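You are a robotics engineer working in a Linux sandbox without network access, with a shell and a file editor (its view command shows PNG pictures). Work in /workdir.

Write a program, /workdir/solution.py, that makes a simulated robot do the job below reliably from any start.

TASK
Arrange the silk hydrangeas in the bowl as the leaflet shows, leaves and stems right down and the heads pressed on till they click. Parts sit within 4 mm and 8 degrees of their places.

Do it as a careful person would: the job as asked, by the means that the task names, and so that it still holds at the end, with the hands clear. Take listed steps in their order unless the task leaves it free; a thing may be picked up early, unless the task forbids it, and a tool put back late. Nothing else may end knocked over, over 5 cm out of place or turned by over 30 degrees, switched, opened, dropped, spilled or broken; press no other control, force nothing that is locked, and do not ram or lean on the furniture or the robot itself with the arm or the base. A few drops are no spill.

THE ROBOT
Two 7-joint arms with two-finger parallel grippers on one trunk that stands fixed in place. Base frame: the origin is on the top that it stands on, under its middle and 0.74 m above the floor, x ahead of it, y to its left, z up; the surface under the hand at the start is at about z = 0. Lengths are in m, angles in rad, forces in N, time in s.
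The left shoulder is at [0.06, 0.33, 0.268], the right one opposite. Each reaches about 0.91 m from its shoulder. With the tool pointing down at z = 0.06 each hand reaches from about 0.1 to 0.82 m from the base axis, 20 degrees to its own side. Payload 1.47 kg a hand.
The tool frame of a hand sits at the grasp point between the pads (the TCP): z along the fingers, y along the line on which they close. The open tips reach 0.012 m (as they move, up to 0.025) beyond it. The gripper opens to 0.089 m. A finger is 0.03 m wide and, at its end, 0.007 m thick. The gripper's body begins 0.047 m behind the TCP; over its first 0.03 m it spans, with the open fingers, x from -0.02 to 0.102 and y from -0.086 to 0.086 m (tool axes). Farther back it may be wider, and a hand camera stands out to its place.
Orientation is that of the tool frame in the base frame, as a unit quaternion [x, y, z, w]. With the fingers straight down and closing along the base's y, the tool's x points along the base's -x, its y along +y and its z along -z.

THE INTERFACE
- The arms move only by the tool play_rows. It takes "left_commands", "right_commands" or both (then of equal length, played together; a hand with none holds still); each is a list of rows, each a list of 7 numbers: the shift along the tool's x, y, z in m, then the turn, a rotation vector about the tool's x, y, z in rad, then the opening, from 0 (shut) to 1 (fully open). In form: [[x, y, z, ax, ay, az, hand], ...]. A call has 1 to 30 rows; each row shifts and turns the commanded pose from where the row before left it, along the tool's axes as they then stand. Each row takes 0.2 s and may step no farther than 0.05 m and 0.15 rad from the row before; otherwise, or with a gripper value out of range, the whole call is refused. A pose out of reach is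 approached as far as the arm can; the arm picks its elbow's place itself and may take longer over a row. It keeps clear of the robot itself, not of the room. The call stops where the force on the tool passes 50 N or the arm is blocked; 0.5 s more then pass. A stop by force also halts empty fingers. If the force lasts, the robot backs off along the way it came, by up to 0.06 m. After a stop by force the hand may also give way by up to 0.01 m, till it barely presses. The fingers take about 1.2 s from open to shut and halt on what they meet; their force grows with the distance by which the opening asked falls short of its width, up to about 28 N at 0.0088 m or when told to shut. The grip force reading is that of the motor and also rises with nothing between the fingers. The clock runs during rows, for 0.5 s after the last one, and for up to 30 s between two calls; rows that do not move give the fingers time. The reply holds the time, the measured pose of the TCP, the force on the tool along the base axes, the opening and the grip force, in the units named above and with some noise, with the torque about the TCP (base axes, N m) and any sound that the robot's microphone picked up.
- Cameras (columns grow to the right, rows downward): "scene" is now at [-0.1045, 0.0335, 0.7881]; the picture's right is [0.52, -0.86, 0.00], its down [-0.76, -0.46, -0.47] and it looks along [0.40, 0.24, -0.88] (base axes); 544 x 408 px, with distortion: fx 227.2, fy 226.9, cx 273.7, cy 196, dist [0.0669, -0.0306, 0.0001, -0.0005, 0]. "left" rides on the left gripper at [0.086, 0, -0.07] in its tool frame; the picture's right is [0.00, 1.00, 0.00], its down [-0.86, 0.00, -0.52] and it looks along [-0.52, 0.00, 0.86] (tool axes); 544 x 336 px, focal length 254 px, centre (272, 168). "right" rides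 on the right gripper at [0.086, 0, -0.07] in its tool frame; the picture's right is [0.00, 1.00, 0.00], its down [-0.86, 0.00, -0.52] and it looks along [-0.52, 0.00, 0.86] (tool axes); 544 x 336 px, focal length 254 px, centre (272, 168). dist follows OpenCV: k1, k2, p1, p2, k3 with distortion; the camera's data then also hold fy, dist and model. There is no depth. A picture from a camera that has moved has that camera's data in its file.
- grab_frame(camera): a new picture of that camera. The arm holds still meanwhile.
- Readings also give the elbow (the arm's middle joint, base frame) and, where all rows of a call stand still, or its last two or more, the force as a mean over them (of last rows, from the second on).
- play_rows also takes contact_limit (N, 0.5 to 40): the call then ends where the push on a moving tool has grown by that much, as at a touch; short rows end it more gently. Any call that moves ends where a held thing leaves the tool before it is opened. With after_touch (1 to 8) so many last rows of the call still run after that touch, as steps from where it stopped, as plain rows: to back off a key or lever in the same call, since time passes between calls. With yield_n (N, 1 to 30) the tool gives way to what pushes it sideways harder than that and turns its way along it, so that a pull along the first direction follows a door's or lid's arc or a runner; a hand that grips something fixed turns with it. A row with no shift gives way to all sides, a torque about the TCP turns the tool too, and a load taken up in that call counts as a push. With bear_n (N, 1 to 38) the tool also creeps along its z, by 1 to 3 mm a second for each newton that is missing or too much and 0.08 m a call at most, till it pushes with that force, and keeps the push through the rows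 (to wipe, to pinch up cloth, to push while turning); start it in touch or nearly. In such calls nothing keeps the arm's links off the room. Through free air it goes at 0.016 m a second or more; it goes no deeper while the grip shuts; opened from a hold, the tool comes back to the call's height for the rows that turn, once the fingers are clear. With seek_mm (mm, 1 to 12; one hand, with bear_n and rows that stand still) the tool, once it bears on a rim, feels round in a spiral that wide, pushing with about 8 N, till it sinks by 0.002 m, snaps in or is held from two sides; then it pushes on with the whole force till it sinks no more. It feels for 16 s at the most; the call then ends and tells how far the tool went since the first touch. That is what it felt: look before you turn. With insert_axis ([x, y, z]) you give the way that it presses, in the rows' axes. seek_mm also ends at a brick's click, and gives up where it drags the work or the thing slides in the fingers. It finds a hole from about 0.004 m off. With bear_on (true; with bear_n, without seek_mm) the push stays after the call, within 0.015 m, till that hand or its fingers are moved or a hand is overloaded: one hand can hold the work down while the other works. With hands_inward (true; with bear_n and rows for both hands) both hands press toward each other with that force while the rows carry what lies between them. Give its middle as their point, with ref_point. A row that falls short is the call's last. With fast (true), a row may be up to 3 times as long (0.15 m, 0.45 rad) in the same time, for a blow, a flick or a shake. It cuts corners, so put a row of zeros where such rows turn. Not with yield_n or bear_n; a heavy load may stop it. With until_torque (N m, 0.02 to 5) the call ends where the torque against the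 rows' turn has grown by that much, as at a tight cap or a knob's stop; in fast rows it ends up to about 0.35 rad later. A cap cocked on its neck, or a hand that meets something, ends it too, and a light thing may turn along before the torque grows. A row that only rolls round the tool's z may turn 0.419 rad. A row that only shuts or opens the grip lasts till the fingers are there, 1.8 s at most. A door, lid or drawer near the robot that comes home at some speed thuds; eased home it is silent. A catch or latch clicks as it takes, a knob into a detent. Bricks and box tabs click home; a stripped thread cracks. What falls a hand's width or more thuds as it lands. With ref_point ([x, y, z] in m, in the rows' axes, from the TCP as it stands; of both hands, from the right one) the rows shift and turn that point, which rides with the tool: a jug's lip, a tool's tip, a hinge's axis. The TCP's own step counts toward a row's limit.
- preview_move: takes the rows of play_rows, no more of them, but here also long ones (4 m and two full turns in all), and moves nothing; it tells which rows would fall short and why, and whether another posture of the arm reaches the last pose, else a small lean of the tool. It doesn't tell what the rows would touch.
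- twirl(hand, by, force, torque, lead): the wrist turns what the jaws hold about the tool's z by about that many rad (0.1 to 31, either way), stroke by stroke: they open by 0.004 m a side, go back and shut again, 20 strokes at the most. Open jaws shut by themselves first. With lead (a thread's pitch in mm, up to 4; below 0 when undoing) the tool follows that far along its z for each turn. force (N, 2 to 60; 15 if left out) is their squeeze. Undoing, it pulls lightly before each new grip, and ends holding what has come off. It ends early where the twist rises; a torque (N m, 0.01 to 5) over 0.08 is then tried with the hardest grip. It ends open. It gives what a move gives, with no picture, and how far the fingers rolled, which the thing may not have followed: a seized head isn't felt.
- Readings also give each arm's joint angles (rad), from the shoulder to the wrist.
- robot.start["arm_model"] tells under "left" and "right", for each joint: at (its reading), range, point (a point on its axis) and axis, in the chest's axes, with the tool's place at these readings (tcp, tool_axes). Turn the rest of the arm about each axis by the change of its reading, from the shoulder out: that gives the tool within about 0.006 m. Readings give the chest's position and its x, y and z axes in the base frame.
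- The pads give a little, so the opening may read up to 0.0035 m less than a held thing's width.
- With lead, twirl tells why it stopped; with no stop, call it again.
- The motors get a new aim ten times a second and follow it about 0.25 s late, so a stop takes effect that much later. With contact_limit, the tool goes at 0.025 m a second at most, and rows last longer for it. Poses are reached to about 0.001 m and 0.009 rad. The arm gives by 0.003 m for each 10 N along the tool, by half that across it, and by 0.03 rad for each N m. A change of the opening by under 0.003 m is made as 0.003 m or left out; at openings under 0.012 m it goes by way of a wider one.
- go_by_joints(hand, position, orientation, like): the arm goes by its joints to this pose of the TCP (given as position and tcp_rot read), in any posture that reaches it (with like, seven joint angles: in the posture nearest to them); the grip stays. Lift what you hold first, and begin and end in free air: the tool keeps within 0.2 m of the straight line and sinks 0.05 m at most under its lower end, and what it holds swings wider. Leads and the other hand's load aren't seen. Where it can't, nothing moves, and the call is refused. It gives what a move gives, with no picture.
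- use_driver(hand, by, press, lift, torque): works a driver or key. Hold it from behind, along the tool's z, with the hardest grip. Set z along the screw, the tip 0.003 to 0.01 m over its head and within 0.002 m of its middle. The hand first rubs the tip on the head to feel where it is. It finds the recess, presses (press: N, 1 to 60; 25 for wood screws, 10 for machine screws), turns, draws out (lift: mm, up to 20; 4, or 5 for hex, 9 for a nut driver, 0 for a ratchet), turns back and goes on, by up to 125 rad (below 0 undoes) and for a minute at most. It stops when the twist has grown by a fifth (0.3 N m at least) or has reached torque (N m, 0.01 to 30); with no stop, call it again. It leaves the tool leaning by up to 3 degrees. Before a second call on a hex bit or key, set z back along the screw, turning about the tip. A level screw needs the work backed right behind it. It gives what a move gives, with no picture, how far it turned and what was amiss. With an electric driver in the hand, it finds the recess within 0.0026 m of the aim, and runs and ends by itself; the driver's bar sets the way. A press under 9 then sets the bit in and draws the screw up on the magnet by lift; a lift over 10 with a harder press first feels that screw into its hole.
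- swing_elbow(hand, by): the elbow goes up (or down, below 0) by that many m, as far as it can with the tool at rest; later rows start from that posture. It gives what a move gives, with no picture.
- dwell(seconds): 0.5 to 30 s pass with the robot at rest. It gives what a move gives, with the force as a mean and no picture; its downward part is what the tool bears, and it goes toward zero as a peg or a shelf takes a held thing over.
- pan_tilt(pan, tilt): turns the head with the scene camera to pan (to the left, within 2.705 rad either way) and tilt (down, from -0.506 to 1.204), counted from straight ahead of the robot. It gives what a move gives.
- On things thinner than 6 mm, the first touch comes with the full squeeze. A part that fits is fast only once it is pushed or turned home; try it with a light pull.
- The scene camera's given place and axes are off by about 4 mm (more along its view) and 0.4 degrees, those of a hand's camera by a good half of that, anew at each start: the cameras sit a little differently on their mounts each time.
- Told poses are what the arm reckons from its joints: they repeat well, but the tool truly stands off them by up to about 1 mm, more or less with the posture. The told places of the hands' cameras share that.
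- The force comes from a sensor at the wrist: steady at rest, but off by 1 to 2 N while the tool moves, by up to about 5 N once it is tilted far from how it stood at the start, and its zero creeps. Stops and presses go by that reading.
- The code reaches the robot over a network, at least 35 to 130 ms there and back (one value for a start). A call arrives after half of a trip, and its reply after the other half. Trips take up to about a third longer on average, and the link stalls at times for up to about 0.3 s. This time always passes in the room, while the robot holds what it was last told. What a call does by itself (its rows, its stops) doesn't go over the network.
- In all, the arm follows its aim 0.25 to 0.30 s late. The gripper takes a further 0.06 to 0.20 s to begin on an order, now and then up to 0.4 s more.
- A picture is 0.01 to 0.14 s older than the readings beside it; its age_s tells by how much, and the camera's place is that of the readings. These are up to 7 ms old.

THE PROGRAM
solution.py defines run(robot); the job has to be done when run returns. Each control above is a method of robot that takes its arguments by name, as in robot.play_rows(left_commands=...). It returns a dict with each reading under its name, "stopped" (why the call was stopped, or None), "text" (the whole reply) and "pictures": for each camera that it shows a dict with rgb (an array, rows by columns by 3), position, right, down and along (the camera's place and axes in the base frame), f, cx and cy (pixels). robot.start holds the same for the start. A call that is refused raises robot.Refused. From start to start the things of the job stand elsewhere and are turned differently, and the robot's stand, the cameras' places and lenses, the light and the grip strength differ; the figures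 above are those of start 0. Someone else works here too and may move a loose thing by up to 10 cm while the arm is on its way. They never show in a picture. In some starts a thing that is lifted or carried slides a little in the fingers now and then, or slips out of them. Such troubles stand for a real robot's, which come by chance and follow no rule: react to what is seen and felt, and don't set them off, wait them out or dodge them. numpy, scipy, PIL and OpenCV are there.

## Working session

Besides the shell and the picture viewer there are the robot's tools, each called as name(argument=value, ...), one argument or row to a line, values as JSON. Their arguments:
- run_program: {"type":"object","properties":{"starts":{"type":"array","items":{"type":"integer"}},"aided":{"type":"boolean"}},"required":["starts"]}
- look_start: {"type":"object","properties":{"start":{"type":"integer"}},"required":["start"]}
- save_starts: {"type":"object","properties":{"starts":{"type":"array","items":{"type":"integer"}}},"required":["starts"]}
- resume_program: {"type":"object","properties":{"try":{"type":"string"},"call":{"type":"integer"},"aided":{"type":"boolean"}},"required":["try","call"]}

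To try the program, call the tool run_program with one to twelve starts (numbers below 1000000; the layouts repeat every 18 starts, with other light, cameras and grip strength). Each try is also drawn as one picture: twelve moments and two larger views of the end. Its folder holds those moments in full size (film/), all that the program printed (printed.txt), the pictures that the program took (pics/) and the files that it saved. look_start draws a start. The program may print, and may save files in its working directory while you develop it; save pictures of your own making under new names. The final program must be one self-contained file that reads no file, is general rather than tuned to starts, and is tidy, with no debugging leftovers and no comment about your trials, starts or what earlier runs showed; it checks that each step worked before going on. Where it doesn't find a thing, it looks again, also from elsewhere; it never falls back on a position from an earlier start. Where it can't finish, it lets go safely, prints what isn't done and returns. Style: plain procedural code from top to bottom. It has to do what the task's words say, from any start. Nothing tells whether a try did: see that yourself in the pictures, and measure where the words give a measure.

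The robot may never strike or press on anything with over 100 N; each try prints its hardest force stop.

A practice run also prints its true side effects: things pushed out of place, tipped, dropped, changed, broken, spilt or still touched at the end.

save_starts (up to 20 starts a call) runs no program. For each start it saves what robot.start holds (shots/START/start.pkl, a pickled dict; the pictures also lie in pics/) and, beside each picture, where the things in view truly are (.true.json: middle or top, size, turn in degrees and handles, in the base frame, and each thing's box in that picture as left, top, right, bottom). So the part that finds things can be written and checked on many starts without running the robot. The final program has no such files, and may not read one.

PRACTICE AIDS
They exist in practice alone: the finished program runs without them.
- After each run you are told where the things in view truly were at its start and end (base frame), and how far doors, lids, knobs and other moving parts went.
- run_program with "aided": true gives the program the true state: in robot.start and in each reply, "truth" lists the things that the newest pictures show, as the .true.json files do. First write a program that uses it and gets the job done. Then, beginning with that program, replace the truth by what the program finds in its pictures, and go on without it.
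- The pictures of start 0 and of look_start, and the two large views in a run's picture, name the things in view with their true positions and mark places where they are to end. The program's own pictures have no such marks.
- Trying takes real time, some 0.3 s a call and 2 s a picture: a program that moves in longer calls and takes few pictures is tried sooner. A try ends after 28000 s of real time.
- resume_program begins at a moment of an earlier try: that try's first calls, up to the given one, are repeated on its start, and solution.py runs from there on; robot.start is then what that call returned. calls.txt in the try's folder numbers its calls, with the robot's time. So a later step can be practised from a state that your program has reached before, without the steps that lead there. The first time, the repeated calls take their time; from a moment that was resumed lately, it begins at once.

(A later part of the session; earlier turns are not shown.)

View /workdir/dev/v.png

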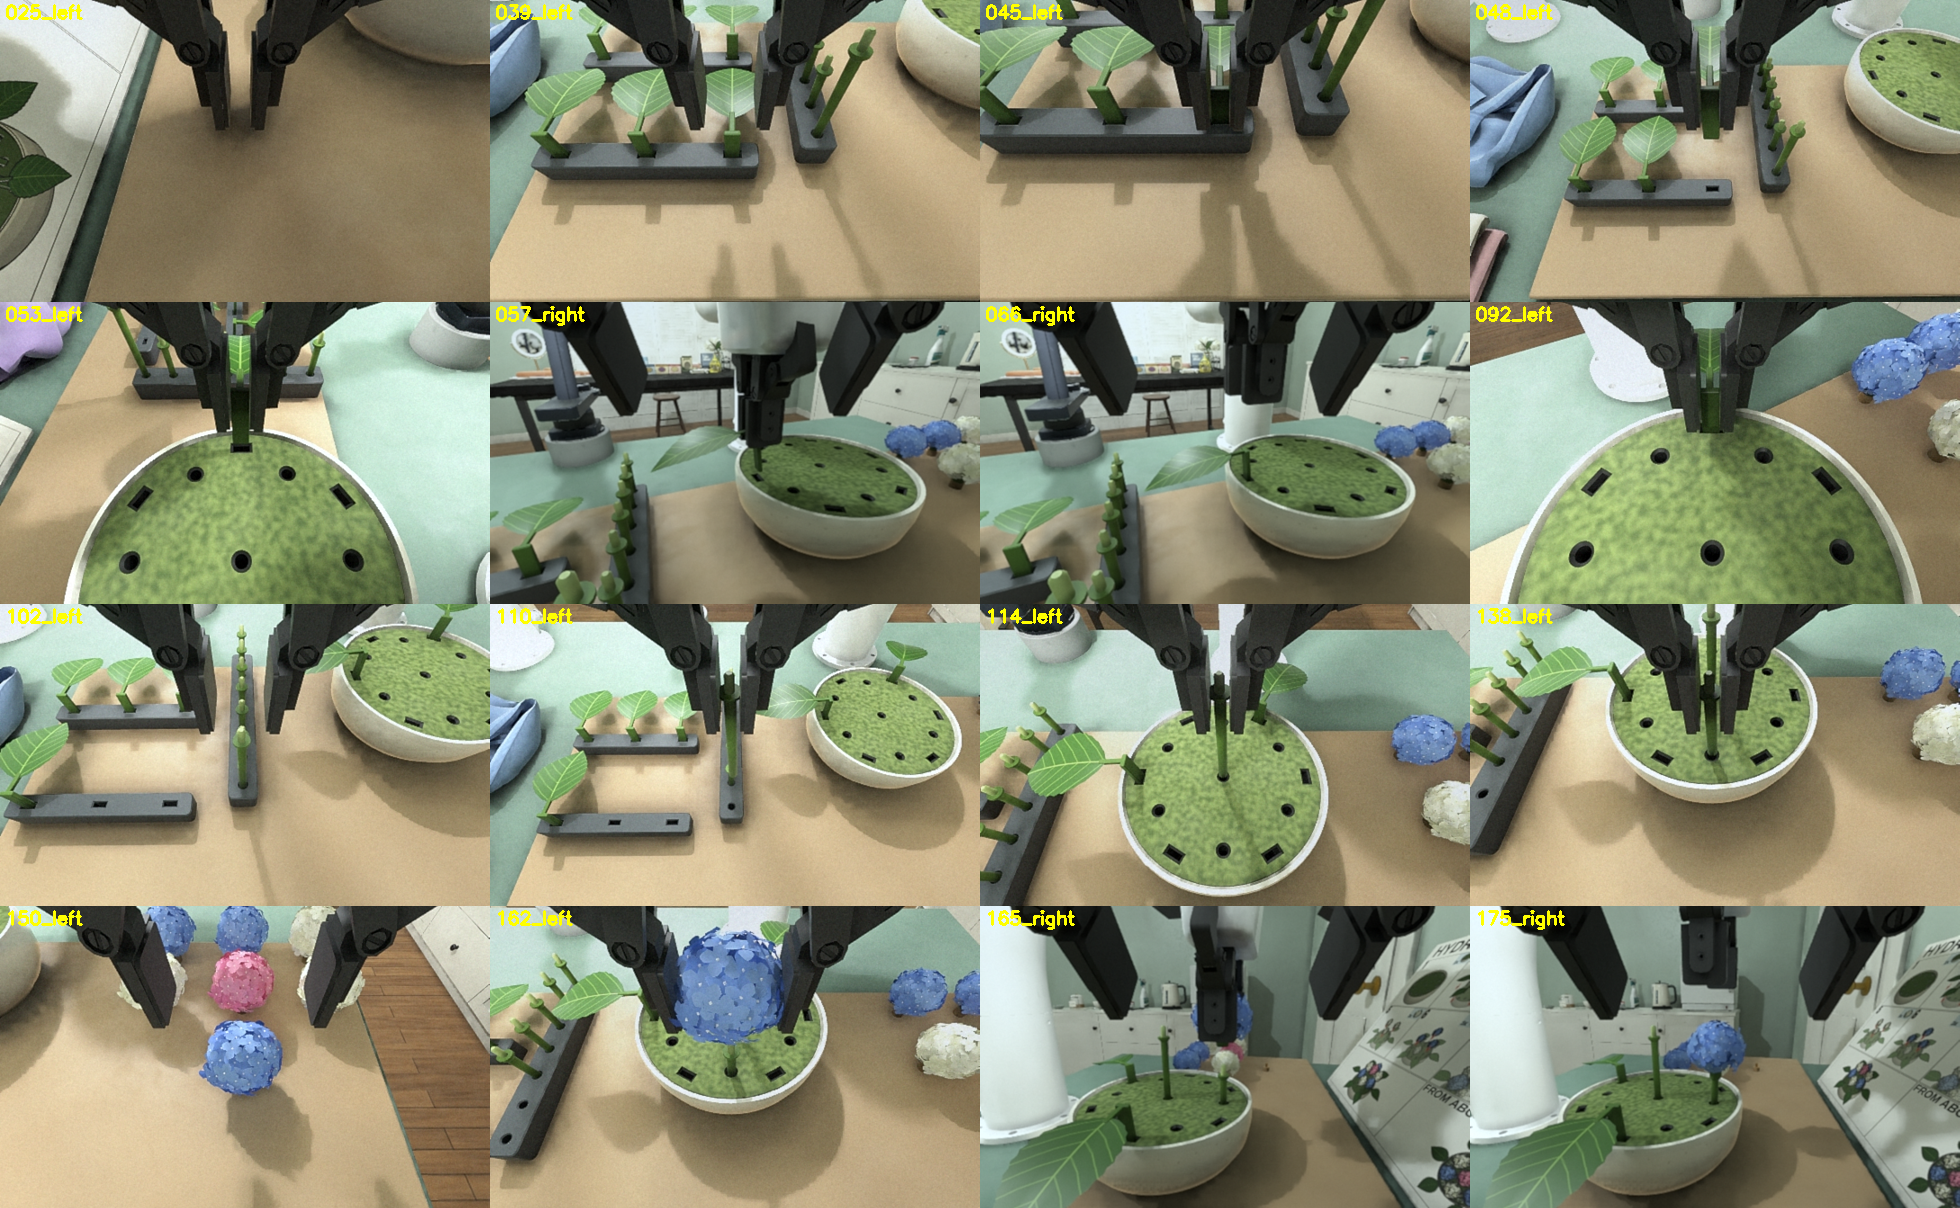

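```bash
cd /workdir; cat > dev/lib1.py <<'E'
import numpy as np, cv2, time, pickle
from scipy.spatial.transform import Rotation as Rot
np.set_printoptions(precision=1, suppress=True, linewidth=200)
DOWN = np.array([[-1., 0, 0], [0, 1, 0], [0, 0, -1]])
CAM_AT = np.array([0.086, 0, -0.07])
S = {}
LOG = []
WALL = {}
def rz(a): return Rot.from_euler('z', a, degrees=True).as_matrix()
def ry(a): return Rot.from_euler('y', a, degrees=True).as_matrix()
def rx(a): return Rot.from_euler('x', a, degrees=True).as_matrix()
def pose(h):
    r = S['r']
    return np.array(r[h + '_position']), Rot.from_quat(r[h + '_tcp_rot']).as_matrix()
def begin(robot):
    S['robot'] = robot; S['r'] = robot.start
    S['grip'] = {h: 1.0 for h in ('left', 'right')}
    S['yaw'] = {'left': 0., 'right': 0.}
    S['cmd'] = {h: pose(h) for h in ('left', 'right')}
def rows_to(p0, R0, p1, R1, g, step=0.045, turn=0.14, spin=0.):
    Rs = rz(spin) @ R0
    rv = Rot.from_matrix(Rs.T @ R1).as_rotvec()
    n = int(max(1, np.ceil(np.linalg.norm(p1 - p0) / step), np.ceil((np.linalg.norm(rv) + abs(np.radians(spin))) / turn)))
    rows = []; R = R0
    for i in range(1, n + 1):
        Rn = rz(spin * i / n) @ R0 @ Rot.from_rotvec(rv * i / n).as_matrix()
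        rows.append([*(R.T @ (p1 - p0) / n), *Rot.from_matrix(R.T @ Rn).as_rotvec(), g])
        R = Rn
    return [[float(v) for v in r] for r in rows]
def play(h, rows, **kw):
    for i in range(0, len(rows), 30):
        t0 = time.time(); s0 = S['r']['t']
        r = S['robot'].play_rows(**{h + '_commands': rows[i:i + 30]}, **kw)
        w = WALL.setdefault(' '.join(kw) or 'plain', np.zeros(3)); w += [1, time.time() - t0, r['t'] - s0]
        S['r'] = r
        extra = [l[:150] for l in r['text'].split('\n') if not l.startswith(('t:', 'left', 'right', 'chest', 'head pan')) and 'as much as was asked' not in l]
        if extra: print('   TEXT', extra)
        if r['stopped']: break
    return r
def path(h, pts, **kw):
    rows = []; p0, R0 = S['cmd'][h]
    for w in pts:
        p = np.array(w['p'], float); yaw = w.get('yaw', S['yaw'][h])
        R = rz(yaw) @ ry(-w.get('tilt', 0)) @ rx(w.get('roll', 0)) @ DOWN
        S['grip'][h] = w.get('g', S['grip'][h])
        rows += rows_to(p0, R0, p, R, S['grip'][h], w.get('step', 0.048), 0.145, yaw - S['yaw'][h])
        p0, R0, S['yaw'][h] = p, R, yaw
    r = play(h, rows, **kw)
    S['cmd'][h] = (p0, R0)
    return r
def err(h):
    p, R = pose(h); q, Q = S['cmd'][h]
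    return (p - q) * 1000
def snap(c, tag=''):
    t0 = time.time()
    r = S['robot'].grab_frame(camera=c)
    w = WALL.setdefault('pic', np.zeros(3)); w += [1, time.time() - t0, 0]
    LOG.append(dict(cam=c, tag=tag, pic=r['pictures'][c], truth=r.get('truth'), read={k: v for k, v in S['r'].items() if k not in ('pictures', 'truth', 'text')}))
    return r
def save():
    pickle.dump(LOG, open('log.pkl', 'wb'))
def view(h, at, dist, yaw, pitch, tag='', via=()):
    tilt = 58.9 - pitch
    R = rz(yaw) @ ry(-tilt) @ DOWN
    along = R @ np.array([-0.5165, 0, 0.8563])
    path(h, list(via) + [dict(p=np.array(at) - dist * along - R @ CAM_AT, yaw=yaw, tilt=tilt)])
    return snap(h, tag)
E
cat > dev/e4.py <<'E'
def rel(h, name, tag):
    r = S['r']; p, R = pose(h)
    T = [t for t in r['truth'] if name in t['name']]
    t = min(T, key=lambda t: np.linalg.norm(t['centre'] - p))
    print('  %s %.1f z %.4f rel' % (tag, r['t'], p[2]), R.T @ (t['centre'] - p) * 1000, 'tilt', t['tilt'], 'cz', t['centre'][2], 'op', r[h + '_opening'], r[h + '_grip_force'], 'F', r[h + '_force'], 'err', err(h))

def one(h, name, src, g, dst, yaw, depth, force, tilt=0):
    print(name)
    path(h, [dict(p=(*src[:2], 0.2), yaw=-180, g=g), dict(p=src + np.array([0, 0, 0.03]), tilt=tilt), dict(p=src, step=0.015, tilt=tilt)])
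    snap(h, 'pre')
    path(h, [dict(p=src, g=0, tilt=tilt)])
    rel(h, name, 'shut')
    path(h, [dict(p=src + np.array([0, 0, 0.03]), step=0.015, tilt=tilt), dict(p=(*src[:2], 0.2))])
    rel(h, name, 'up')
    path(h, [dict(p=(*dst[:2], 0.2), yaw=yaw), dict(p=dst)])
    rel(h, name, 'over')
    snap(h, 'over')
    n = int(depth / 0.004)
    play(h, [[0, 0, depth / n, 0, 0, 0, 0]] * n, contact_limit=force)
    rel(h, name, 'in')
    play(h, [[0, 0, 0, 0, 0, 0, 0]] * 3, bear_n=force)
    rel(h, name, 'bear')
    S['grip'][h] = g
    play(h, [[0, 0, 0, 0, 0, 0, g]] + [[0, 0, -0.03, 0, 0, 0, g]] * 3)
    play(h, [[0, 0, 0, 0, 0, 0, g]])
    S['cmd'][h] = pose(h)
    rel(h, name, 'free')

def run(robot):
    print('wall', time.time() % 10000)
    begin(robot)
    B = np.array((0.297, 0.2875, 0.0))
    h = 'left'
    path('right', [dict(p=(0.3, -0.33, 0.3))])
    one(h, 'leaf', np.array([0.309, 0.032, 0.073]), 0.3, B + [0, -0.0717 + 0.001, 0.135], -90, 0.04, 12, tilt=4)
    one(h, 'leaf', np.array([0.309, -0.032, 0.073]), 0.3, B + [0.062, 0.0358, 0.135], -330, 0.04, 12, tilt=0)
    one(h, 'stem', np.array([0.372, 0.098, 0.082]), 0.3, B + [0.06, 0, 0.144], -180, 0.04, 6)
    one(h, 'head', np.array([0.402, 0.583, 0.058]), 0.8, B + [0.06, 0, 0.155], -180, 0.03, 22)
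    print(WALL); print('wall', time.time() % 10000)
    save()
E
cat dev/lib1.py dev/e4.py > solution.py
```

```text
(no output)
```

run_program(
  starts=[2,3,14,16],
  aided=true,
)

```text
start 2: the program ran to its end; ended at 70 s after 41 calls; force stops 0; side effects: none; picture: runs/006_start2/film.png
truly, at the start (base frame, m): hydrangea leaf middle [0.373, 0.032, 0.038], turned 180.0 degrees; hydrangea leaf middle [0.373, -0.032, 0.038], turned 180.0 degrees; hydrangea leaf middle [0.373, -0.096, 0.038], turned 180.0 degrees; hydrangea leaf middle [0.261, 0.032, 0.038], turned 180.0 degrees; hydrangea leaf middle [0.261, -0.032, 0.038], turned 180.0 degrees; hydrangea leaf middle [0.261, -0.096, 0.038], turned 180.0 degrees; long stem middle [0.402, 0.098, 0.07], turned -90.0 degrees; short stem middle [0.222, 0.098, 0.052], turned -90.0 degrees; short stem middle [0.252, 0.098, 0.052], turned -90.0 degrees; short stem middle [0.282, 0.098, 0.052], turned -90.0 degrees; short stem middle [0.312, 0.098, 0.052], turned -90.0 degrees; short stem middle [0.342, 0.098, 0.052], turned -90.0 degrees; short stem middle [0.372, 0.098, 0.052], turned -90.0 degrees; pink hydrangea head middle [0.322, 0.583, 0.049], turned -90.0 degrees; white hydrangea head middle [0.242, 0.663, 0.049], turned -90.0 degrees; blue hydrangea head middle [0.402, 0.583, 0.049], turned -90.0 degrees
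truly, at the end (base frame, m): hydrangea leaf middle [0.373, 0.032, 0.038], turned 180.0 degrees; hydrangea leaf middle [0.373, -0.032, 0.038], turned 180.0 degrees; hydrangea leaf middle [0.373, -0.096, 0.038], turned 180.0 degrees; hydrangea leaf middle [0.297, 0.182, 0.051], turned -90.0 degrees; hydrangea leaf middle [0.4, 0.347, 0.079], turned 30.0 degrees; hydrangea leaf middle [0.261, -0.096, 0.038], turned 180.0 degrees; long stem middle [0.402, 0.098, 0.07], turned -90.0 degrees; short stem middle [0.222, 0.098, 0.052], turned -90.0 degrees; short stem middle [0.252, 0.098, 0.052], turned -90.0 degrees; short stem middle [0.282, 0.098, 0.052], turned -90.0 degrees; short stem middle [0.312, 0.098, 0.052], turned -90.0 degrees; short stem middle [0.342, 0.098, 0.052], turned -90.0 degrees; short stem middle [0.357, 0.288, 0.081], turned -91.0 degrees; white hydrangea head middle [0.242, 0.663, 0.049], turned -90.0 degrees; blue hydrangea head middle [0.357, 0.288, 0.129], turned -91.0 degrees; blue hydrangea head middle [0.242, 0.503, 0.049], turned -90.0 degrees
 1.6] err [ 0.4  0.3 -7.3]
  bear 17.8 z 0.1271 rel [-43.    0.1  41. ] tilt 13 cz 0.086 op 0.0108 27.9 F [-2.6, 0.4, 12.4] err [ 1.  -0.9 -7.9]
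  free 20.4 z 0.2121 rel [-39.1   0.2 161. ] tilt 55 cz 0.051 op 0.0269 0.1 F [-0.1, 0.1, 0.0] err [0. 0. 0.]
leaf
  shut 25.9 z 0.0732 rel [-48.9  -0.2  35.2] tilt 4 cz 0.038 op 0.0113 28.2 F [-0.1, 0.0, 0.0] err [ 0.9 -0.1  0.2]
  up 27.6 z 0.2002 rel [-48.8   0.5  36.2] tilt 4 cz 0.164 op 0.0108 27.9 F [-0.1, 0.2, -0.1] err [0.8 0.6 0.2]
  over 32.4 z 0.1347 rel [-49.   -0.2  35.7] tilt 4 cz 0.099 op 0.0108 28.0 F [0.0, -0.1, 0.6] err [-0.5  0.2 -0.3]
  in 34.5 z 0.1165 rel [-48.3  -0.1  38.4] tilt 7 cz 0.078 op 0.0108 28.2 F [-0.6, -0.7, 0.1] err [ -0.8  -0.3 -18.5]
  bear 35.7 z 0.1151 rel [-47.6   0.5  39. ] tilt 8 cz 0.076 op 0.0108 28.2 F [-6.6, -2.8, 11.8] err [  0.   -0.3 -19.9]
  free 38.4 z 0.2000 rel [-48.1  -0.4 120.9] tilt 5 cz 0.079 op 0.0269 0.1 F [-0.2, 0.3, 0.2] err [0. 0. 0.]
stem
  shut 45.1 z 0.0825 rel [-1.1 -0.4 30.5] tilt 0 cz 0.052 op 0.0115 28.0 F [-0.2, 0.0, 0.1] err [ 1.  -0.3  0.5]
  up 46.6 z 0.2009 rel [-0.7  0.2 30.9] tilt 0 cz 0.17 op 0.0115 27.6 F [-0.1, 0.4, -0.2] err [0.6 0.3 0.9]
  over 48.4 z 0.1444 rel [-1.  -0.3 30.4] tilt 0 cz 0.114 op 0.0115 27.9 F [0.0, 0.2, 0.1] err [-0.1  0.2  0.4]
  in 51.2 z 0.1115 rel [-1.3 -0.3 30.5] tilt 1 cz 0.081 op 0.0115 27.8 F [0.1, 0.5, 0.9] err [  1.2   0.2 -32.5]
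  bear 52.4 z 0.1114 rel [-1.9 -0.6 31.4] tilt 1 cz 0.08 op 0.0115 28.3 F [0.0, 0.9, 6.8] err [  1.7  -0.2 -32.6]
  free 55.1 z 0.1990 rel [ -0.7  -0.2 118. ] tilt 0 cz 0.081 op 0.0259 0.2 F [0.1, 0.0, -0.1] err [0. 0. 0.]
head
  shut 60.2 z 0.0574 rel [0.4 0.  8.4] tilt 1 cz 0.049 op 0.0521 27.6 F [-0.1, 0.0, 0.1] err [-0.3  0.  -0.6]
  up 61.8 z 0.1999 rel [ 0.5 -0.2  7.9] tilt 1 cz 0.192 op 0.0521 27.9 F [0.1, 0.2, -0.1] err [ 0.5 -0.2 -0.1]
  over 64.0 z 0.1545 rel [0.9 0.  7.5] tilt 1 cz 0.147 op 0.0521 27.9 F [-0.3, -0.1, 0.1] err [ 0.1 -0.5 -0.5]
   TEXT ['heard: snap']
  in 66.3 z 0.1369 rel [0.4 0.3 7.9] tilt 2 cz 0.129 op 0.0521 28.1 F [0.7, -0.2, 2.1] err [  1.6  -0.2 -18.1]
  bear 67.5 z 0.1361 rel [ 0.1 -0.1  7.1] tilt 3 cz 0.129 op 0.0521 27.8 F [-2.7, 0.8, 21.6] err [  3.9  -0.6 -18.9]
  free 70.2 z 0.2160 rel [-0.3 -0.4 87. ] tilt 0 cz 0.129 op 0.0715 0.0 F [0.0, -0.1, -0.3] err [0. 0. 0.]
{'plain': array([ 25. , 110.2,  56.5]), 'pic': array([ 8. , 10.4,  0. ]), 'contact_limit': array([ 4. , 23.9,  8.9]), 'bear_n': array([ 4. , 18.9,  4.8])}
wall 9078.928023576736

start 3: the program ran to its end; ended at 71 s after 41 calls; force stops 0; side effects: none; picture: runs/006_start3/film.png
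truly, at the start (base frame, m): hydrangea leaf middle [0.373, 0.032, 0.038], turned 180.0 degrees; hydrangea leaf middle [0.373, -0.032, 0.038], turned 180.0 degrees; hydrangea leaf middle [0.373, -0.096, 0.038], turned 180.0 degrees; hydrangea leaf middle [0.261, 0.032, 0.038], turned 180.0 degrees; hydrangea leaf middle [0.261, -0.032, 0.038], turned 180.0 degrees; hydrangea leaf middle [0.261, -0.096, 0.038], turned 180.0 degrees; long stem middle [0.402, 0.098, 0.07], turned -90.0 degrees; short stem middle [0.222, 0.098, 0.052], turned -90.0 degrees; short stem middle [0.252, 0.098, 0.052], turned -90.0 degrees; short stem middle [0.282, 0.098, 0.052], turned -90.0 degrees; short stem middle [0.312, 0.098, 0.052], turned -90.0 degrees; short stem middle [0.342, 0.098, 0.052], turned -90.0 degrees; short stem middle [0.372, 0.098, 0.052], turned -90.0 degrees; pink hydrangea head middle [0.322, 0.583, 0.049], turned -90.0 degrees; white hydrangea head middle [0.242, 0.663, 0.049], turned -90.0 degrees; blue hydrangea head middle [0.402, 0.583, 0.049], turned -90.0 degrees
truly, at the end (base frame, m): hydrangea leaf middle [0.373, 0.032, 0.038], turned 180.0 degrees; hydrangea leaf middle [0.373, -0.032, 0.038], turned 180.0 degrees; hydrangea leaf middle [0.373, -0.096, 0.038], turned 180.0 degrees; hydrangea leaf middle [0.295, 0.181, 0.051], turned -92.0 degrees; hydrangea leaf middle [0.399, 0.347, 0.074], turned 30.0 degrees; hydrangea leaf middle [0.261, -0.096, 0.038], turned 180.0 degrees; long stem middle [0.402, 0.098, 0.07], turned -90.0 degrees; short stem middle [0.222, 0.098, 0.052], turned -90.0 degrees; short stem middle [0.252, 0.098, 0.052], turned -90.0 degrees; short stem middle [0.282, 0.098, 0.052], turned -90.0 degrees; short stem middle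 [0.312, 0.098, 0.052], turned -90.0 degrees; short stem middle [0.342, 0.098, 0.052], turned -90.0 degrees; short stem middle [0.357, 0.288, 0.081], turned -93.0 degrees; pink hydrangea head middle [0.322, 0.583, 0.049], turned -90.0 degrees; white hydrangea head middle [0.242, 0.663, 0.049], turned -90.0 degrees; blue hydrangea head middle [0.356, 0.287, 0.129], turned -94.0 degrees
err [-0.2 -0.2 -6.4]
  bear 18.4 z 0.1281 rel [-42.7  -0.4  40.1] tilt 11 cz 0.088 op 0.0112 27.8 F [-3.7, -0.1, 11.8] err [ 0.6 -1.1 -6.9]
  free 21.0 z 0.2135 rel [-37.3  -1.3 162.6] tilt 56 cz 0.051 op 0.0273 0.1 F [-0.2, -0.1, 0.1] err [0. 0. 0.]
leaf
  shut 26.3 z 0.0726 rel [-47.7  -0.3  34.7] tilt 4 cz 0.038 op 0.0112 28.5 F [-0.2, 0.1, 0.5] err [-0.2 -0.2 -0.4]
  up 27.9 z 0.1995 rel [-47.6  -1.   35.6] tilt 4 cz 0.164 op 0.0112 28.2 F [0.3, -0.2, 0.2] err [-0.3  0.1 -0.5]
  over 32.8 z 0.1352 rel [-46.9   0.4  35.3] tilt 4 cz 0.1 op 0.0109 28.8 F [0.2, 0.2, 0.5] err [-0.3  0.7  0.2]
  in 35.3 z 0.1086 rel [-47.    0.6  34.7] tilt 3 cz 0.074 op 0.0109 27.8 F [-0.7, 0.0, 1.4] err [ -0.4  -0.5 -26.4]
  bear 36.5 z 0.1085 rel [-46.7   0.6  34.6] tilt 4 cz 0.074 op 0.0109 27.8 F [-4.6, -2.3, 11.5] err [ -0.2  -0.3 -26.5]
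  free 39.1 z 0.1927 rel [-47.    0.2 118.8] tilt 3 cz 0.074 op 0.0269 0.1 F [0.2, -0.1, -0.1] err [0. 0. 0.]
stem
  shut 45.9 z 0.0823 rel [-0.2 -0.7 30.3] tilt 1 cz 0.052 op 0.0115 28.0 F [-0.2, -0.3, 0.4] err [0.2 0.4 0.3]
  up 47.3 z 0.2001 rel [-0.   0.5 30.1] tilt 1 cz 0.17 op 0.0115 27.8 F [0.3, -0.3, -0.2] err [-0.9  0.6  0.1]
  over 49.1 z 0.1449 rel [-0.3  0.  30.9] tilt 1 cz 0.114 op 0.0115 27.9 F [0.0, 0.0, 0.1] err [0.3 0.5 0.9]
  in 52.0 z 0.1108 rel [-0.9  0.1 29.8] tilt 1 cz 0.081 op 0.0115 27.5 F [0.3, -0.1, 0.8] err [  1.    0.6 -33.2]
  bear 53.2 z 0.1107 rel [-1.2 -0.2 30.7] tilt 1 cz 0.08 op 0.0115 27.4 F [-0.6, 0.9, 6.4] err [  1.1   0.2 -33.3]
  free 55.8 z 0.1977 rel [ -0.9  -0.1 116.7] tilt 0 cz 0.081 op 0.0259 0.0 F [-0.2, -0.2, 0.0] err [0. 0. 0.]
head
  shut 60.9 z 0.0572 rel [ 0.9 -0.3  8.2] tilt 0 cz 0.049 op 0.0522 27.8 F [-0.2, 0.2, 0.5] err [-0.9 -0.3 -0.8]
  up 62.5 z 0.1990 rel [1.1 0.4 8. ] tilt 0 cz 0.191 op 0.0522 26.6 F [-0.1, -0.2, -0.2] err [-1.1  0.4 -1. ]
  over 64.9 z 0.1546 rel [ 0.7 -0.6  7.6] tilt 0 cz 0.147 op 0.0522 27.1 F [0.1, -0.2, 0.2] err [-0.7 -0.1 -0.4]
   TEXT ['heard: snap']
  in 67.2 z 0.1369 rel [ 0.8 -0.6  7.9] tilt 2 cz 0.129 op 0.0522 27.1 F [-2.6, 0.1, 3.3] err [  2.2  -0.1 -18.1]
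  bear 68.5 z 0.1360 rel [ 1.5 -0.6  8. ] tilt 5 cz 0.128 op 0.0522 27.5 F [-5.9, 0.2, 21.1] err [  5.4  -0.1 -19. ]
  free 71.1 z 0.2162 rel [-3.9  0.1 87.2] tilt 1 cz 0.129 op 0.0717 0.0 F [-0.2, -0.1, 0.2] err [0. 0. 0.]
{'plain': array([ 25. , 110.8,  56.9]), 'pic': array([8. , 9.9, 0. ]), 'contact_limit': array([ 4. , 26.5,  9.2]), 'bear_n': array([ 4. , 18.6,  5. ])}
wall 9081.373108386993

start 14: the program ran to its end; ended at 71 s after 41 calls; force stops 0; side effects: none; picture: runs/006_start14/film.png
truly, at the start (base frame, m): hydrangea leaf middle [0.373, 0.032, 0.038], turned 180.0 degrees; hydrangea leaf middle [0.373, -0.032, 0.038], turned 180.0 degrees; hydrangea leaf middle [0.373, -0.096, 0.038], turned 180.0 degrees; hydrangea leaf middle [0.261, 0.032, 0.038], turned 180.0 degrees; hydrangea leaf middle [0.261, -0.032, 0.038], turned 180.0 degrees; hydrangea leaf middle [0.261, -0.096, 0.038], turned 180.0 degrees; long stem middle [0.402, 0.098, 0.07], turned -90.0 degrees; short stem middle [0.312, 0.098, 0.052], turned -90.0 degrees; short stem middle [0.372, 0.098, 0.052], turned -90.0 degrees; pink hydrangea head middle [0.322, 0.583, 0.049], turned -90.0 degrees; blue hydrangea head middle [0.402, 0.583, 0.049], turned -90.0 degrees; white hydrangea head middle [0.322, 0.663, 0.049], turned -90.0 degrees; white hydrangea head middle [0.322, 0.503, 0.049], turned -90.0 degrees; leaflet middle [0.632, 0.371, 0.133], turned -90.0 degrees; purple face cloth middle [0.606, -0.021, 0.027], its own corners [[0.63, 0.092, 0.003], [0.665, -0.027, 0.005], [0.569, -0.134, 0.003], [0.666, 0.001, 0.039]], 22% lying open; flower bowl middle [0.297, 0.288, 0.046], turned -90.0 degrees
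truly, at the end (base frame, m): hydrangea leaf middle [0.373, 0.032, 0.038], turned -180.0 degrees; hydrangea leaf middle [0.373, -0.032, 0.038], turned -180.0 degrees; hydrangea leaf middle [0.373, -0.096, 0.038], turned -180.0 degrees; hydrangea leaf middle [0.298, 0.17, 0.074], turned -90.0 degrees; hydrangea leaf middle [0.399, 0.346, 0.074], turned 30.0 degrees; hydrangea leaf middle [0.261, -0.096, 0.038], turned -180.0 degrees; long stem middle [0.402, 0.098, 0.07], turned -90.0 degrees; short stem middle [0.222, 0.098, 0.052], turned -90.0 degrees; short stem middle [0.252, 0.098, 0.052], turned -90.0 degrees; short stem middle [0.282, 0.098, 0.052], turned -90.0 degrees; short stem middle [0.312, 0.098, 0.052], turned -90.0 degrees; short stem middle [0.342, 0.098, 0.052], turned -90.0 degrees; short stem middle [0.357, 0.288, 0.081], turned -96.0 degrees; pink hydrangea head middle [0.322, 0.583, 0.049], turned -90.0 degrees; white hydrangea head middle [0.242, 0.663, 0.049], turned -90.0 degrees; blue hydrangea head middle [0.357, 0.289, 0.129], turned -96.0 degrees
 err [  0.7   0.3 -26.2]
  bear 18.8 z 0.1086 rel [-47.    0.   34.5] tilt 3 cz 0.074 op 0.0108 28.0 F [-5.3, 2.5, 13.4] err [  1.    0.2 -26.4]
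  free 21.3 z 0.1941 rel [-47.   0. 120.] tilt 3 cz 0.074 op 0.0268 0.0 F [0.0, -0.3, -0.1] err [0. 0. 0.]
leaf
  shut 26.5 z 0.0732 rel [-47.1  -0.4  35.3] tilt 4 cz 0.038 op 0.0112 28.1 F [-0.1, -0.2, -0.1] err [-0.8 -0.4  0.2]
  up 28.2 z 0.2007 rel [-47.3   0.2  35.8] tilt 4 cz 0.165 op 0.0108 27.6 F [0.0, -0.2, 0.0] err [-0.6  0.2  0.7]
  over 33.0 z 0.1348 rel [-47.   -0.3  35.7] tilt 4 cz 0.099 op 0.0108 27.9 F [-0.1, -0.3, 0.5] err [-1.6  0.2 -0.2]
  in 35.3 z 0.1088 rel [-47.    0.1  34.7] tilt 3 cz 0.074 op 0.0108 28.3 F [0.1, -0.2, 0.7] err [ -0.5  -0.1 -26.2]
  bear 36.5 z 0.1086 rel [-46.8   0.2  34.7] tilt 3 cz 0.074 op 0.0108 27.5 F [-4.5, 1.5, 12.7] err [ -0.2  -0.3 -26.4]
  free 39.0 z 0.1938 rel [-47.3  -0.8 119.6] tilt 3 cz 0.074 op 0.0268 0.1 F [-0.1, 0.0, -0.1] err [0. 0. 0.]
stem
  shut 45.6 z 0.0821 rel [-0.1  0.2 30.1] tilt 0 cz 0.052 op 0.0115 28.0 F [-0.2, 0.0, 0.0] err [-0.1  0.2  0.1]
  up 47.0 z 0.2008 rel [-0.7 -0.2 30.8] tilt 0 cz 0.17 op 0.0115 28.3 F [0.0, -0.4, -0.2] err [-0.4 -0.1  0.8]
  over 48.7 z 0.1442 rel [-0.1  0.2 30.2] tilt 0 cz 0.114 op 0.0115 27.5 F [-0.2, -0.1, -0.1] err [0.  0.8 0.2]
  in 51.4 z 0.1113 rel [-1.  -0.3 30.3] tilt 1 cz 0.081 op 0.0115 27.5 F [-0.2, -0.3, 0.7] err [  0.9   0.3 -32.7]
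  bear 52.6 z 0.1112 rel [-0.4 -0.4 31.2] tilt 1 cz 0.08 op 0.0115 27.8 F [-1.2, 1.2, 6.6] err [  1.2   0.1 -32.8]
  free 55.1 z 0.1975 rel [ -0.8  -0.1 116.5] tilt 0 cz 0.081 op 0.0259 0.1 F [-0.1, -0.1, -0.2] err [0. 0. 0.]
head
  shut 60.0 z 0.0568 rel [0.5 0.2 7.8] tilt 1 cz 0.049 op 0.052 26.8 F [-0.2, -0.2, 0.1] err [-0.5  0.2 -1.2]
  up 61.7 z 0.1994 rel [0.2 0.1 7.4] tilt 1 cz 0.192 op 0.052 27.0 F [0.0, -0.1, -0.1] err [-0.2  0.1 -0.6]
  over 64.7 z 0.1554 rel [ 0.3 -0.   7.4] tilt 1 cz 0.148 op 0.052 26.8 F [-0.1, 0.1, -0.1] err [0.7 0.5 0.4]
   TEXT ['heard: snap']
  in 67.1 z 0.1367 rel [0.4 0.6 7.7] tilt 3 cz 0.129 op 0.052 27.1 F [-2.0, 0.1, 2.8] err [  3.6   0.1 -18.3]
  bear 68.3 z 0.1356 rel [0.1 0.5 7.6] tilt 6 cz 0.128 op 0.052 27.1 F [-6.6, 1.4, 21.9] err [  6.8   0.  -19.4]
  free 70.8 z 0.2158 rel [-4.1 -1.8 86.8] tilt 0 cz 0.129 op 0.0716 0.2 F [-0.1, -0.2, 0.0] err [0. 0. 0.]
{'plain': array([ 25. , 106.4,  56.2]), 'pic': array([ 8. , 10.5,  0. ]), 'contact_limit': array([ 4. , 29. ,  9.8]), 'bear_n': array([ 4. , 17.6,  4.8])}
wall 9079.115109443665

start 16: the program ran to its end; ended at 71 s after 41 calls; force stops 0; side effects: none; picture: runs/006_start16/film.png
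truly, at the start (base frame, m): hydrangea leaf middle [0.373, 0.032, 0.038], turned -180.0 degrees; hydrangea leaf middle [0.373, -0.032, 0.038], turned -180.0 degrees; hydrangea leaf middle [0.373, -0.096, 0.038], turned -180.0 degrees; hydrangea leaf middle [0.261, 0.032, 0.038], turned -180.0 degrees; hydrangea leaf middle [0.261, -0.032, 0.038], turned -180.0 degrees; hydrangea leaf middle [0.261, -0.096, 0.038], turned -180.0 degrees; long stem middle [0.402, 0.098, 0.07], turned -90.0 degrees; short stem middle [0.312, 0.098, 0.052], turned -90.0 degrees; short stem middle [0.342, 0.098, 0.052], turned -90.0 degrees; short stem middle [0.372, 0.098, 0.052], turned -90.0 degrees; pink hydrangea head middle [0.322, 0.583, 0.049], turned -90.0 degrees; white hydrangea head middle [0.242, 0.663, 0.049], turned -90.0 degrees; blue hydrangea head middle [0.402, 0.583, 0.049], turned -90.0 degrees; white hydrangea head middle [0.322, 0.663, 0.049], turned -90.0 degrees; blue hydrangea head middle [0.242, 0.503, 0.049], turned -90.0 degrees; white hydrangea head middle [0.322, 0.503, 0.049], turned -90.0 degrees
truly, at the end (base frame, m): hydrangea leaf middle [0.373, 0.032, 0.038], turned -180.0 degrees; hydrangea leaf middle [0.373, -0.032, 0.038], turned -180.0 degrees; hydrangea leaf middle [0.373, -0.096, 0.038], turned -180.0 degrees; hydrangea leaf middle [0.297, 0.17, 0.077], turned -90.0 degrees; hydrangea leaf middle [0.399, 0.346, 0.076], turned 30.0 degrees; hydrangea leaf middle [0.261, -0.096, 0.038], turned -180.0 degrees; long stem middle [0.402, 0.098, 0.07], turned -90.0 degrees; short stem middle [0.222, 0.098, 0.052], turned -90.0 degrees; short stem middle [0.252, 0.098, 0.052], turned -90.0 degrees; short stem middle [0.282, 0.098, 0.052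], turned -90.0 degrees; short stem middle [0.312, 0.098, 0.052], turned -90.0 degrees; short stem middle [0.342, 0.098, 0.052], turned -90.0 degrees; short stem middle [0.356, 0.288, 0.081], turned -89.0 degrees; pink hydrangea head middle [0.322, 0.583, 0.049], turned -90.0 degrees; white hydrangea head middle [0.242, 0.663, 0.049], turned -90.0 degrees; blue hydrangea head middle [0.357, 0.288, 0.129], turned -89.0 degrees
] err [ -0.2   0.1 -20.1]
  bear 18.3 z 0.1125 rel [-46.7  -0.4  37.5] tilt 6 cz 0.075 op 0.0111 28.2 F [-6.5, 3.7, 10.1] err [  0.7  -0.1 -22.5]
  free 21.0 z 0.1980 rel [-47.1  -0.1 121. ] tilt 4 cz 0.077 op 0.0269 0.0 F [-0.1, 0.2, -0.1] err [0. 0. 0.]
leaf
  shut 26.3 z 0.0733 rel [-48.8  -0.3  35.2] tilt 4 cz 0.038 op 0.0107 27.7 F [0.2, 0.1, 0.3] err [ 0.7 -0.1  0.3]
  up 28.0 z 0.2001 rel [-48.4  -0.2  35.1] tilt 4 cz 0.165 op 0.0107 28.3 F [-0.3, -0.2, -0.5] err [-0.6  0.   0.1]
  over 32.8 z 0.1354 rel [-49.2   0.4  35.8] tilt 3 cz 0.1 op 0.0107 28.1 F [0.0, 0.2, 0.0] err [-0.5  0.4  0.4]
  in 35.2 z 0.1165 rel [-48.3   0.1  39. ] tilt 8 cz 0.078 op 0.0107 28.2 F [-1.0, -0.5, 0.0] err [ -1.   -0.9 -18.5]
  bear 36.4 z 0.1158 rel [-47.6   0.4  39.3] tilt 9 cz 0.077 op 0.0107 27.8 F [-5.8, -2.3, 11.5] err [ -0.3  -0.7 -19.2]
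  free 39.1 z 0.2011 rel [-46.   -0.9 125.5] tilt 3 cz 0.076 op 0.0269 0.0 F [0.1, 0.1, 0.0] err [0. 0. 0.]
stem
  shut 45.6 z 0.0826 rel [ 1.5 -0.1 30.6] tilt 0 cz 0.052 op 0.0115 27.6 F [0.1, 0.0, 0.3] err [-1.4 -0.1  0.6]
  up 47.1 z 0.2002 rel [ 1.7 -0.1 31.2] tilt 0 cz 0.169 op 0.0115 28.0 F [0.0, 0.0, -0.2] err [-1.6 -0.1  0.2]
  over 48.9 z 0.1444 rel [ 1.3 -0.1 31.4] tilt 0 cz 0.113 op 0.0115 27.8 F [-0.1, 0.4, 0.1] err [-0.2  0.4  0.4]
  in 51.6 z 0.1115 rel [ 0.2 -1.1 30.5] tilt 2 cz 0.081 op 0.0115 27.9 F [-0.3, 0.3, 1.1] err [ -0.1  -0.6 -32.5]
  bear 52.8 z 0.1114 rel [ 0.8 -1.1 31.4] tilt 3 cz 0.08 op 0.0115 28.0 F [-4.2, 1.4, 8.8] err [  0.3  -0.6 -32.6]
  free 55.5 z 0.1984 rel [ -0.9  -0.5 117.4] tilt 0 cz 0.081 op 0.026 0.1 F [-0.1, 0.2, 0.1] err [0. 0. 0.]
head
  shut 60.8 z 0.0578 rel [ 0.2 -0.5  8.8] tilt 1 cz 0.049 op 0.0521 27.1 F [0.0, 0.1, 0.2] err [-0.2 -0.5 -0.2]
  up 62.6 z 0.1998 rel [0.3 0.3 8.8] tilt 1 cz 0.191 op 0.0521 27.2 F [0.1, 0.4, 0.3] err [-0.3  0.3 -0.2]
  over 65.0 z 0.1551 rel [0.4 0.3 8.1] tilt 1 cz 0.147 op 0.0521 27.3 F [0.2, 0.2, 0.2] err [-0.4 -0.2  0.1]
   TEXT ['heard: snap']
  in 67.3 z 0.1377 rel [-0.1 -0.8  8.7] tilt 3 cz 0.129 op 0.0521 27.0 F [0.2, 2.0, 2.5] err [  2.1  -0.3 -17.3]
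  bear 68.5 z 0.1370 rel [ 0.4 -0.5  8. ] tilt 3 cz 0.129 op 0.0521 27.1 F [-3.7, 3.6, 23.5] err [  3.6   0.  -18. ]
  free 71.2 z 0.2162 rel [-0.4 -0.9 87.2] tilt 0 cz 0.129 op 0.0716 0.1 F [0.0, 0.4, 0.2] err [0. 0. 0.]
{'plain': array([ 25. , 110.1,  56.7]), 'pic': array([ 8. , 11.2,  0. ]), 'contact_limit': array([ 4. , 28.1,  9.7]), 'bear_n': array([ 4. , 19.6,  4.8])}
wall 9084.620866060257
```

```bash
cd /workdir; for d in runs/00[6-9]*; do echo $d; cut -c1-200 $d/printed.txt | sed 's/  */ /g; s/F \[[^]]*\]//' | grep -v -E "^ (up|shut)" ; done
```

```text
runs/006_start14
wall 8915.556067943573
leaf
 over 15.2 z 0.1350 rel [-46.2 0. 37.9] tilt 7 cz 0.097 op 0.0108 28.7  err [-0.1 0.3 0. ]
 in 17.6 z 0.1088 rel [-47.1 0.3 34.8] tilt 3 cz 0.074 op 0.0108 27.8  err [ 0.7 0.3 -26.2]
 bear 18.8 z 0.1086 rel [-47. 0. 34.5] tilt 3 cz 0.074 op 0.0108 28.0  err [ 1. 0.2 -26.4]
 free 21.3 z 0.1941 rel [-47. 0. 120.] tilt 3 cz 0.074 op 0.0268 0.0  err [0. 0. 0.]
leaf
 over 33.0 z 0.1348 rel [-47. -0.3 35.7] tilt 4 cz 0.099 op 0.0108 27.9  err [-1.6 0.2 -0.2]
 in 35.3 z 0.1088 rel [-47. 0.1 34.7] tilt 3 cz 0.074 op 0.0108 28.3  err [ -0.5 -0.1 -26.2]
 bear 36.5 z 0.1086 rel [-46.8 0.2 34.7] tilt 3 cz 0.074 op 0.0108 27.5  err [ -0.2 -0.3 -26.4]
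 free 39.0 z 0.1938 rel [-47.3 -0.8 119.6] tilt 3 cz 0.074 op 0.0268 0.1  err [0. 0. 0.]
stem
 over 48.7 z 0.1442 rel [-0.1 0.2 30.2] tilt 0 cz 0.114 op 0.0115 27.5  err [0. 0.8 0.2]
 in 51.4 z 0.1113 rel [-1. -0.3 30.3] tilt 1 cz 0.081 op 0.0115 27.5  err [ 0.9 0.3 -32.7]
 bear 52.6 z 0.1112 rel [-0.4 -0.4 31.2] tilt 1 cz 0.08 op 0.0115 27.8  err [ 1.2 0.1 -32.8]
 free 55.1 z 0.1975 rel [ -0.8 -0.1 116.5] tilt 0 cz 0.081 op 0.0259 0.1  err [0. 0. 0.]
head
 over 64.7 z 0.1554 rel [ 0.3 -0. 7.4] tilt 1 cz 0.148 op 0.052 26.8  err [0.7 0.5 0.4]
 TEXT ['heard: snap']
 in 67.1 z 0.1367 rel [0.4 0.6 7.7] tilt 3 cz 0.129 op 0.052 27.1  err [ 3.6 0.1 -18.3]
 bear 68.3 z 0.1356 rel [0.1 0.5 7.6] tilt 6 cz 0.128 op 0.052 27.1  err [ 6.8 0. -19.4]
 free 70.8 z 0.2158 rel [-4.1 -1.8 86.8] tilt 0 cz 0.129 op 0.0716 0.2  err [0. 0. 0.]
{'plain': array([ 25. , 106.4, 56.2]), 'pic': array([ 8. , 10.5, 0. ]), 'contact_limit': array([ 4. , 29. , 9.8]), 'bear_n': array([ 4. , 17.6, 4.8])}
wall 9079.115109443665
runs/006_start16
wall 8915.550132513046
leaf
 over 14.8 z 0.1354 rel [-45.9 0.8 39.1] tilt 8 cz 0.096 op 0.0107 28.4  err [ 0.1 -0.1 0.4]
 in 17.1 z 0.1149 rel [-46.7 0.6 37.1] tilt 5 cz 0.078 op 0.0107 27.7  err [ -0.2 0.1 -20.1]
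 bear 18.3 z 0.1125 rel [-46.7 -0.4 37.5] tilt 6 cz 0.075 op 0.0111 28.2  err [ 0.7 -0.1 -22.5]
 free 21.0 z 0.1980 rel [-47.1 -0.1 121. ] tilt 4 cz 0.077 op 0.0269 0.0  err [0. 0. 0.]
leaf
 over 32.8 z 0.1354 rel [-49.2 0.4 35.8] tilt 3 cz 0.1 op 0.0107 28.1  err [-0.5 0.4 0.4]
 in 35.2 z 0.1165 rel [-48.3 0.1 39. ] tilt 8 cz 0.078 op 0.0107 28.2  err [ -1. -0.9 -18.5]
 bear 36.4 z 0.1158 rel [-47.6 0.4 39.3] tilt 9 cz 0.077 op 0.0107 27.8  err [ -0.3 -0.7 -19.2]
 free 39.1 z 0.2011 rel [-46. -0.9 125.5] tilt 3 cz 0.076 op 0.0269 0.0  err [0. 0. 0.]
stem
 over 48.9 z 0.1444 rel [ 1.3 -0.1 31.4] tilt 0 cz 0.113 op 0.0115 27.8  err [-0.2 0.4 0.4]
 in 51.6 z 0.1115 rel [ 0.2 -1.1 30.5] tilt 2 cz 0.081 op 0.0115 27.9  err [ -0.1 -0.6 -32.5]
 bear 52.8 z 0.1114 rel [ 0.8 -1.1 31.4] tilt 3 cz 0.08 op 0.0115 28.0  err [ 0.3 -0.6 -32.6]
 free 55.5 z 0.1984 rel [ -0.9 -0.5 117.4] tilt 0 cz 0.081 op 0.026 0.1  err [0. 0. 0.]
head
 over 65.0 z 0.1551 rel [0.4 0.3 8.1] tilt 1 cz 0.147 op 0.0521 27.3  err [-0.4 -0.2 0.1]
 TEXT ['heard: snap']
 in 67.3 z 0.1377 rel [-0.1 -0.8 8.7] tilt 3 cz 0.129 op 0.0521 27.0  err [ 2.1 -0.3 -17.3]
 bear 68.5 z 0.1370 rel [ 0.4 -0.5 8. ] tilt 3 cz 0.129 op 0.0521 27.1  err [ 3.6 0. -18. ]
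 free 71.2 z 0.2162 rel [-0.4 -0.9 87.2] tilt 0 cz 0.129 op 0.0716 0.1  err [0. 0. 0.]
{'plain': array([ 25. , 110.1, 56.7]), 'pic': array([ 8. , 11.2, 0. ]), 'contact_limit': array([ 4. , 28.1, 9.7]), 'bear_n': array([ 4. , 19.6, 4.8])}
wall 9084.620866060257
runs/006_start2
wall 8915.558639287949
leaf
 over 14.9 z 0.1343 rel [-44.7 0.3 38.2] tilt 8 cz 0.096 op 0.0108 27.9  err [-0.3 0.8 -0.7]
 in 16.6 z 0.1277 rel [-44.3 -0.2 40.5] tilt 12 cz 0.087 op 0.0108 27.9  err [ 0.4 0.3 -7.3]
 bear 17.8 z 0.1271 rel [-43. 0.1 41. ] tilt 13 cz 0.086 op 0.0108 27.9  err [ 1. -0.9 -7.9]
 free 20.4 z 0.2121 rel [-39.1 0.2 161. ] tilt 55 cz 0.051 op 0.0269 0.1  err [0. 0. 0.]
leaf
 over 32.4 z 0.1347 rel [-49. -0.2 35.7] tilt 4 cz 0.099 op 0.0108 28.0  err [-0.5 0.2 -0.3]
 in 34.5 z 0.1165 rel [-48.3 -0.1 38.4] tilt 7 cz 0.078 op 0.0108 28.2  err [ -0.8 -0.3 -18.5]
 bear 35.7 z 0.1151 rel [-47.6 0.5 39. ] tilt 8 cz 0.076 op 0.0108 28.2  err [ 0. -0.3 -19.9]
 free 38.4 z 0.2000 rel [-48.1 -0.4 120.9] tilt 5 cz 0.079 op 0.0269 0.1  err [0. 0. 0.]
stem
 over 48.4 z 0.1444 rel [-1. -0.3 30.4] tilt 0 cz 0.114 op 0.0115 27.9  err [-0.1 0.2 0.4]
 in 51.2 z 0.1115 rel [-1.3 -0.3 30.5] tilt 1 cz 0.081 op 0.0115 27.8  err [ 1.2 0.2 -32.5]
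 bear 52.4 z 0.1114 rel [-1.9 -0.6 31.4] tilt 1 cz 0.08 op 0.0115 28.3  err [ 1.7 -0.2 -32.6]
 free 55.1 z 0.1990 rel [ -0.7 -0.2 118. ] tilt 0 cz 0.081 op 0.0259 0.2  err [0. 0. 0.]
head
 over 64.0 z 0.1545 rel [0.9 0. 7.5] tilt 1 cz 0.147 op 0.0521 27.9  err [ 0.1 -0.5 -0.5]
 TEXT ['heard: snap']
 in 66.3 z 0.1369 rel [0.4 0.3 7.9] tilt 2 cz 0.129 op 0.0521 28.1  err [ 1.6 -0.2 -18.1]
 bear 67.5 z 0.1361 rel [ 0.1 -0.1 7.1] tilt 3 cz 0.129 op 0.0521 27.8  err [ 3.9 -0.6 -18.9]
 free 70.2 z 0.2160 rel [-0.3 -0.4 87. ] tilt 0 cz 0.129 op 0.0715 0.0  err [0. 0. 0.]
{'plain': array([ 25. , 110.2, 56.5]), 'pic': array([ 8. , 10.4, 0. ]), 'contact_limit': array([ 4. , 23.9, 8.9]), 'bear_n': array([ 4. , 18.9, 4.8])}
wall 9078.928023576736
runs/006_start3
wall 8915.55013179779
leaf
 over 15.6 z 0.1355 rel [-43.5 -0.1 38.5] tilt 7 cz 0.097 op 0.0109 27.8  err [-0.8 -0.3 0.5]
 in 17.1 z 0.1286 rel [-42.6 -0.6 39.6] tilt 10 cz 0.089 op 0.0112 27.5  err [-0.2 -0.2 -6.4]
 bear 18.4 z 0.1281 rel [-42.7 -0.4 40.1] tilt 11 cz 0.088 op 0.0112 27.8  err [ 0.6 -1.1 -6.9]
 free 21.0 z 0.2135 rel [-37.3 -1.3 162.6] tilt 56 cz 0.051 op 0.0273 0.1  err [0. 0. 0.]
leaf
 over 32.8 z 0.1352 rel [-46.9 0.4 35.3] tilt 4 cz 0.1 op 0.0109 28.8  err [-0.3 0.7 0.2]
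 in 35.3 z 0.1086 rel [-47. 0.6 34.7] tilt 3 cz 0.074 op 0.0109 27.8  err [ -0.4 -0.5 -26.4]
 bear 36.5 z 0.1085 rel [-46.7 0.6 34.6] tilt 4 cz 0.074 op 0.0109 27.8  err [ -0.2 -0.3 -26.5]
 free 39.1 z 0.1927 rel [-47. 0.2 118.8] tilt 3 cz 0.074 op 0.0269 0.1  err [0. 0. 0.]
stem
 over 49.1 z 0.1449 rel [-0.3 0. 30.9] tilt 1 cz 0.114 op 0.0115 27.9  err [0.3 0.5 0.9]
 in 52.0 z 0.1108 rel [-0.9 0.1 29.8] tilt 1 cz 0.081 op 0.0115 27.5  err [ 1. 0.6 -33.2]
 bear 53.2 z 0.1107 rel [-1.2 -0.2 30.7] tilt 1 cz 0.08 op 0.0115 27.4  err [ 1.1 0.2 -33.3]
 free 55.8 z 0.1977 rel [ -0.9 -0.1 116.7] tilt 0 cz 0.081 op 0.0259 0.0  err [0. 0. 0.]
head
 over 64.9 z 0.1546 rel [ 0.7 -0.6 7.6] tilt 0 cz 0.147 op 0.0522 27.1  err [-0.7 -0.1 -0.4]
 TEXT ['heard: snap']
 in 67.2 z 0.1369 rel [ 0.8 -0.6 7.9] tilt 2 cz 0.129 op 0.0522 27.1  err [ 2.2 -0.1 -18.1]
 bear 68.5 z 0.1360 rel [ 1.5 -0.6 8. ] tilt 5 cz 0.128 op 0.0522 27.5  err [ 5.4 -0.1 -19. ]
 free 71.1 z 0.2162 rel [-3.9 0.1 87.2] tilt 1 cz 0.129 op 0.0717 0.0  err [0. 0. 0.]
{'plain': array([ 25. , 110.8, 56.9]), 'pic': array([8. , 9.9, 0. ]), 'contact_limit': array([ 4. , 26.5, 9.2]), 'bear_n': array([ 4. , 18.6, 5. ])}
wall 9081.373108386993
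```

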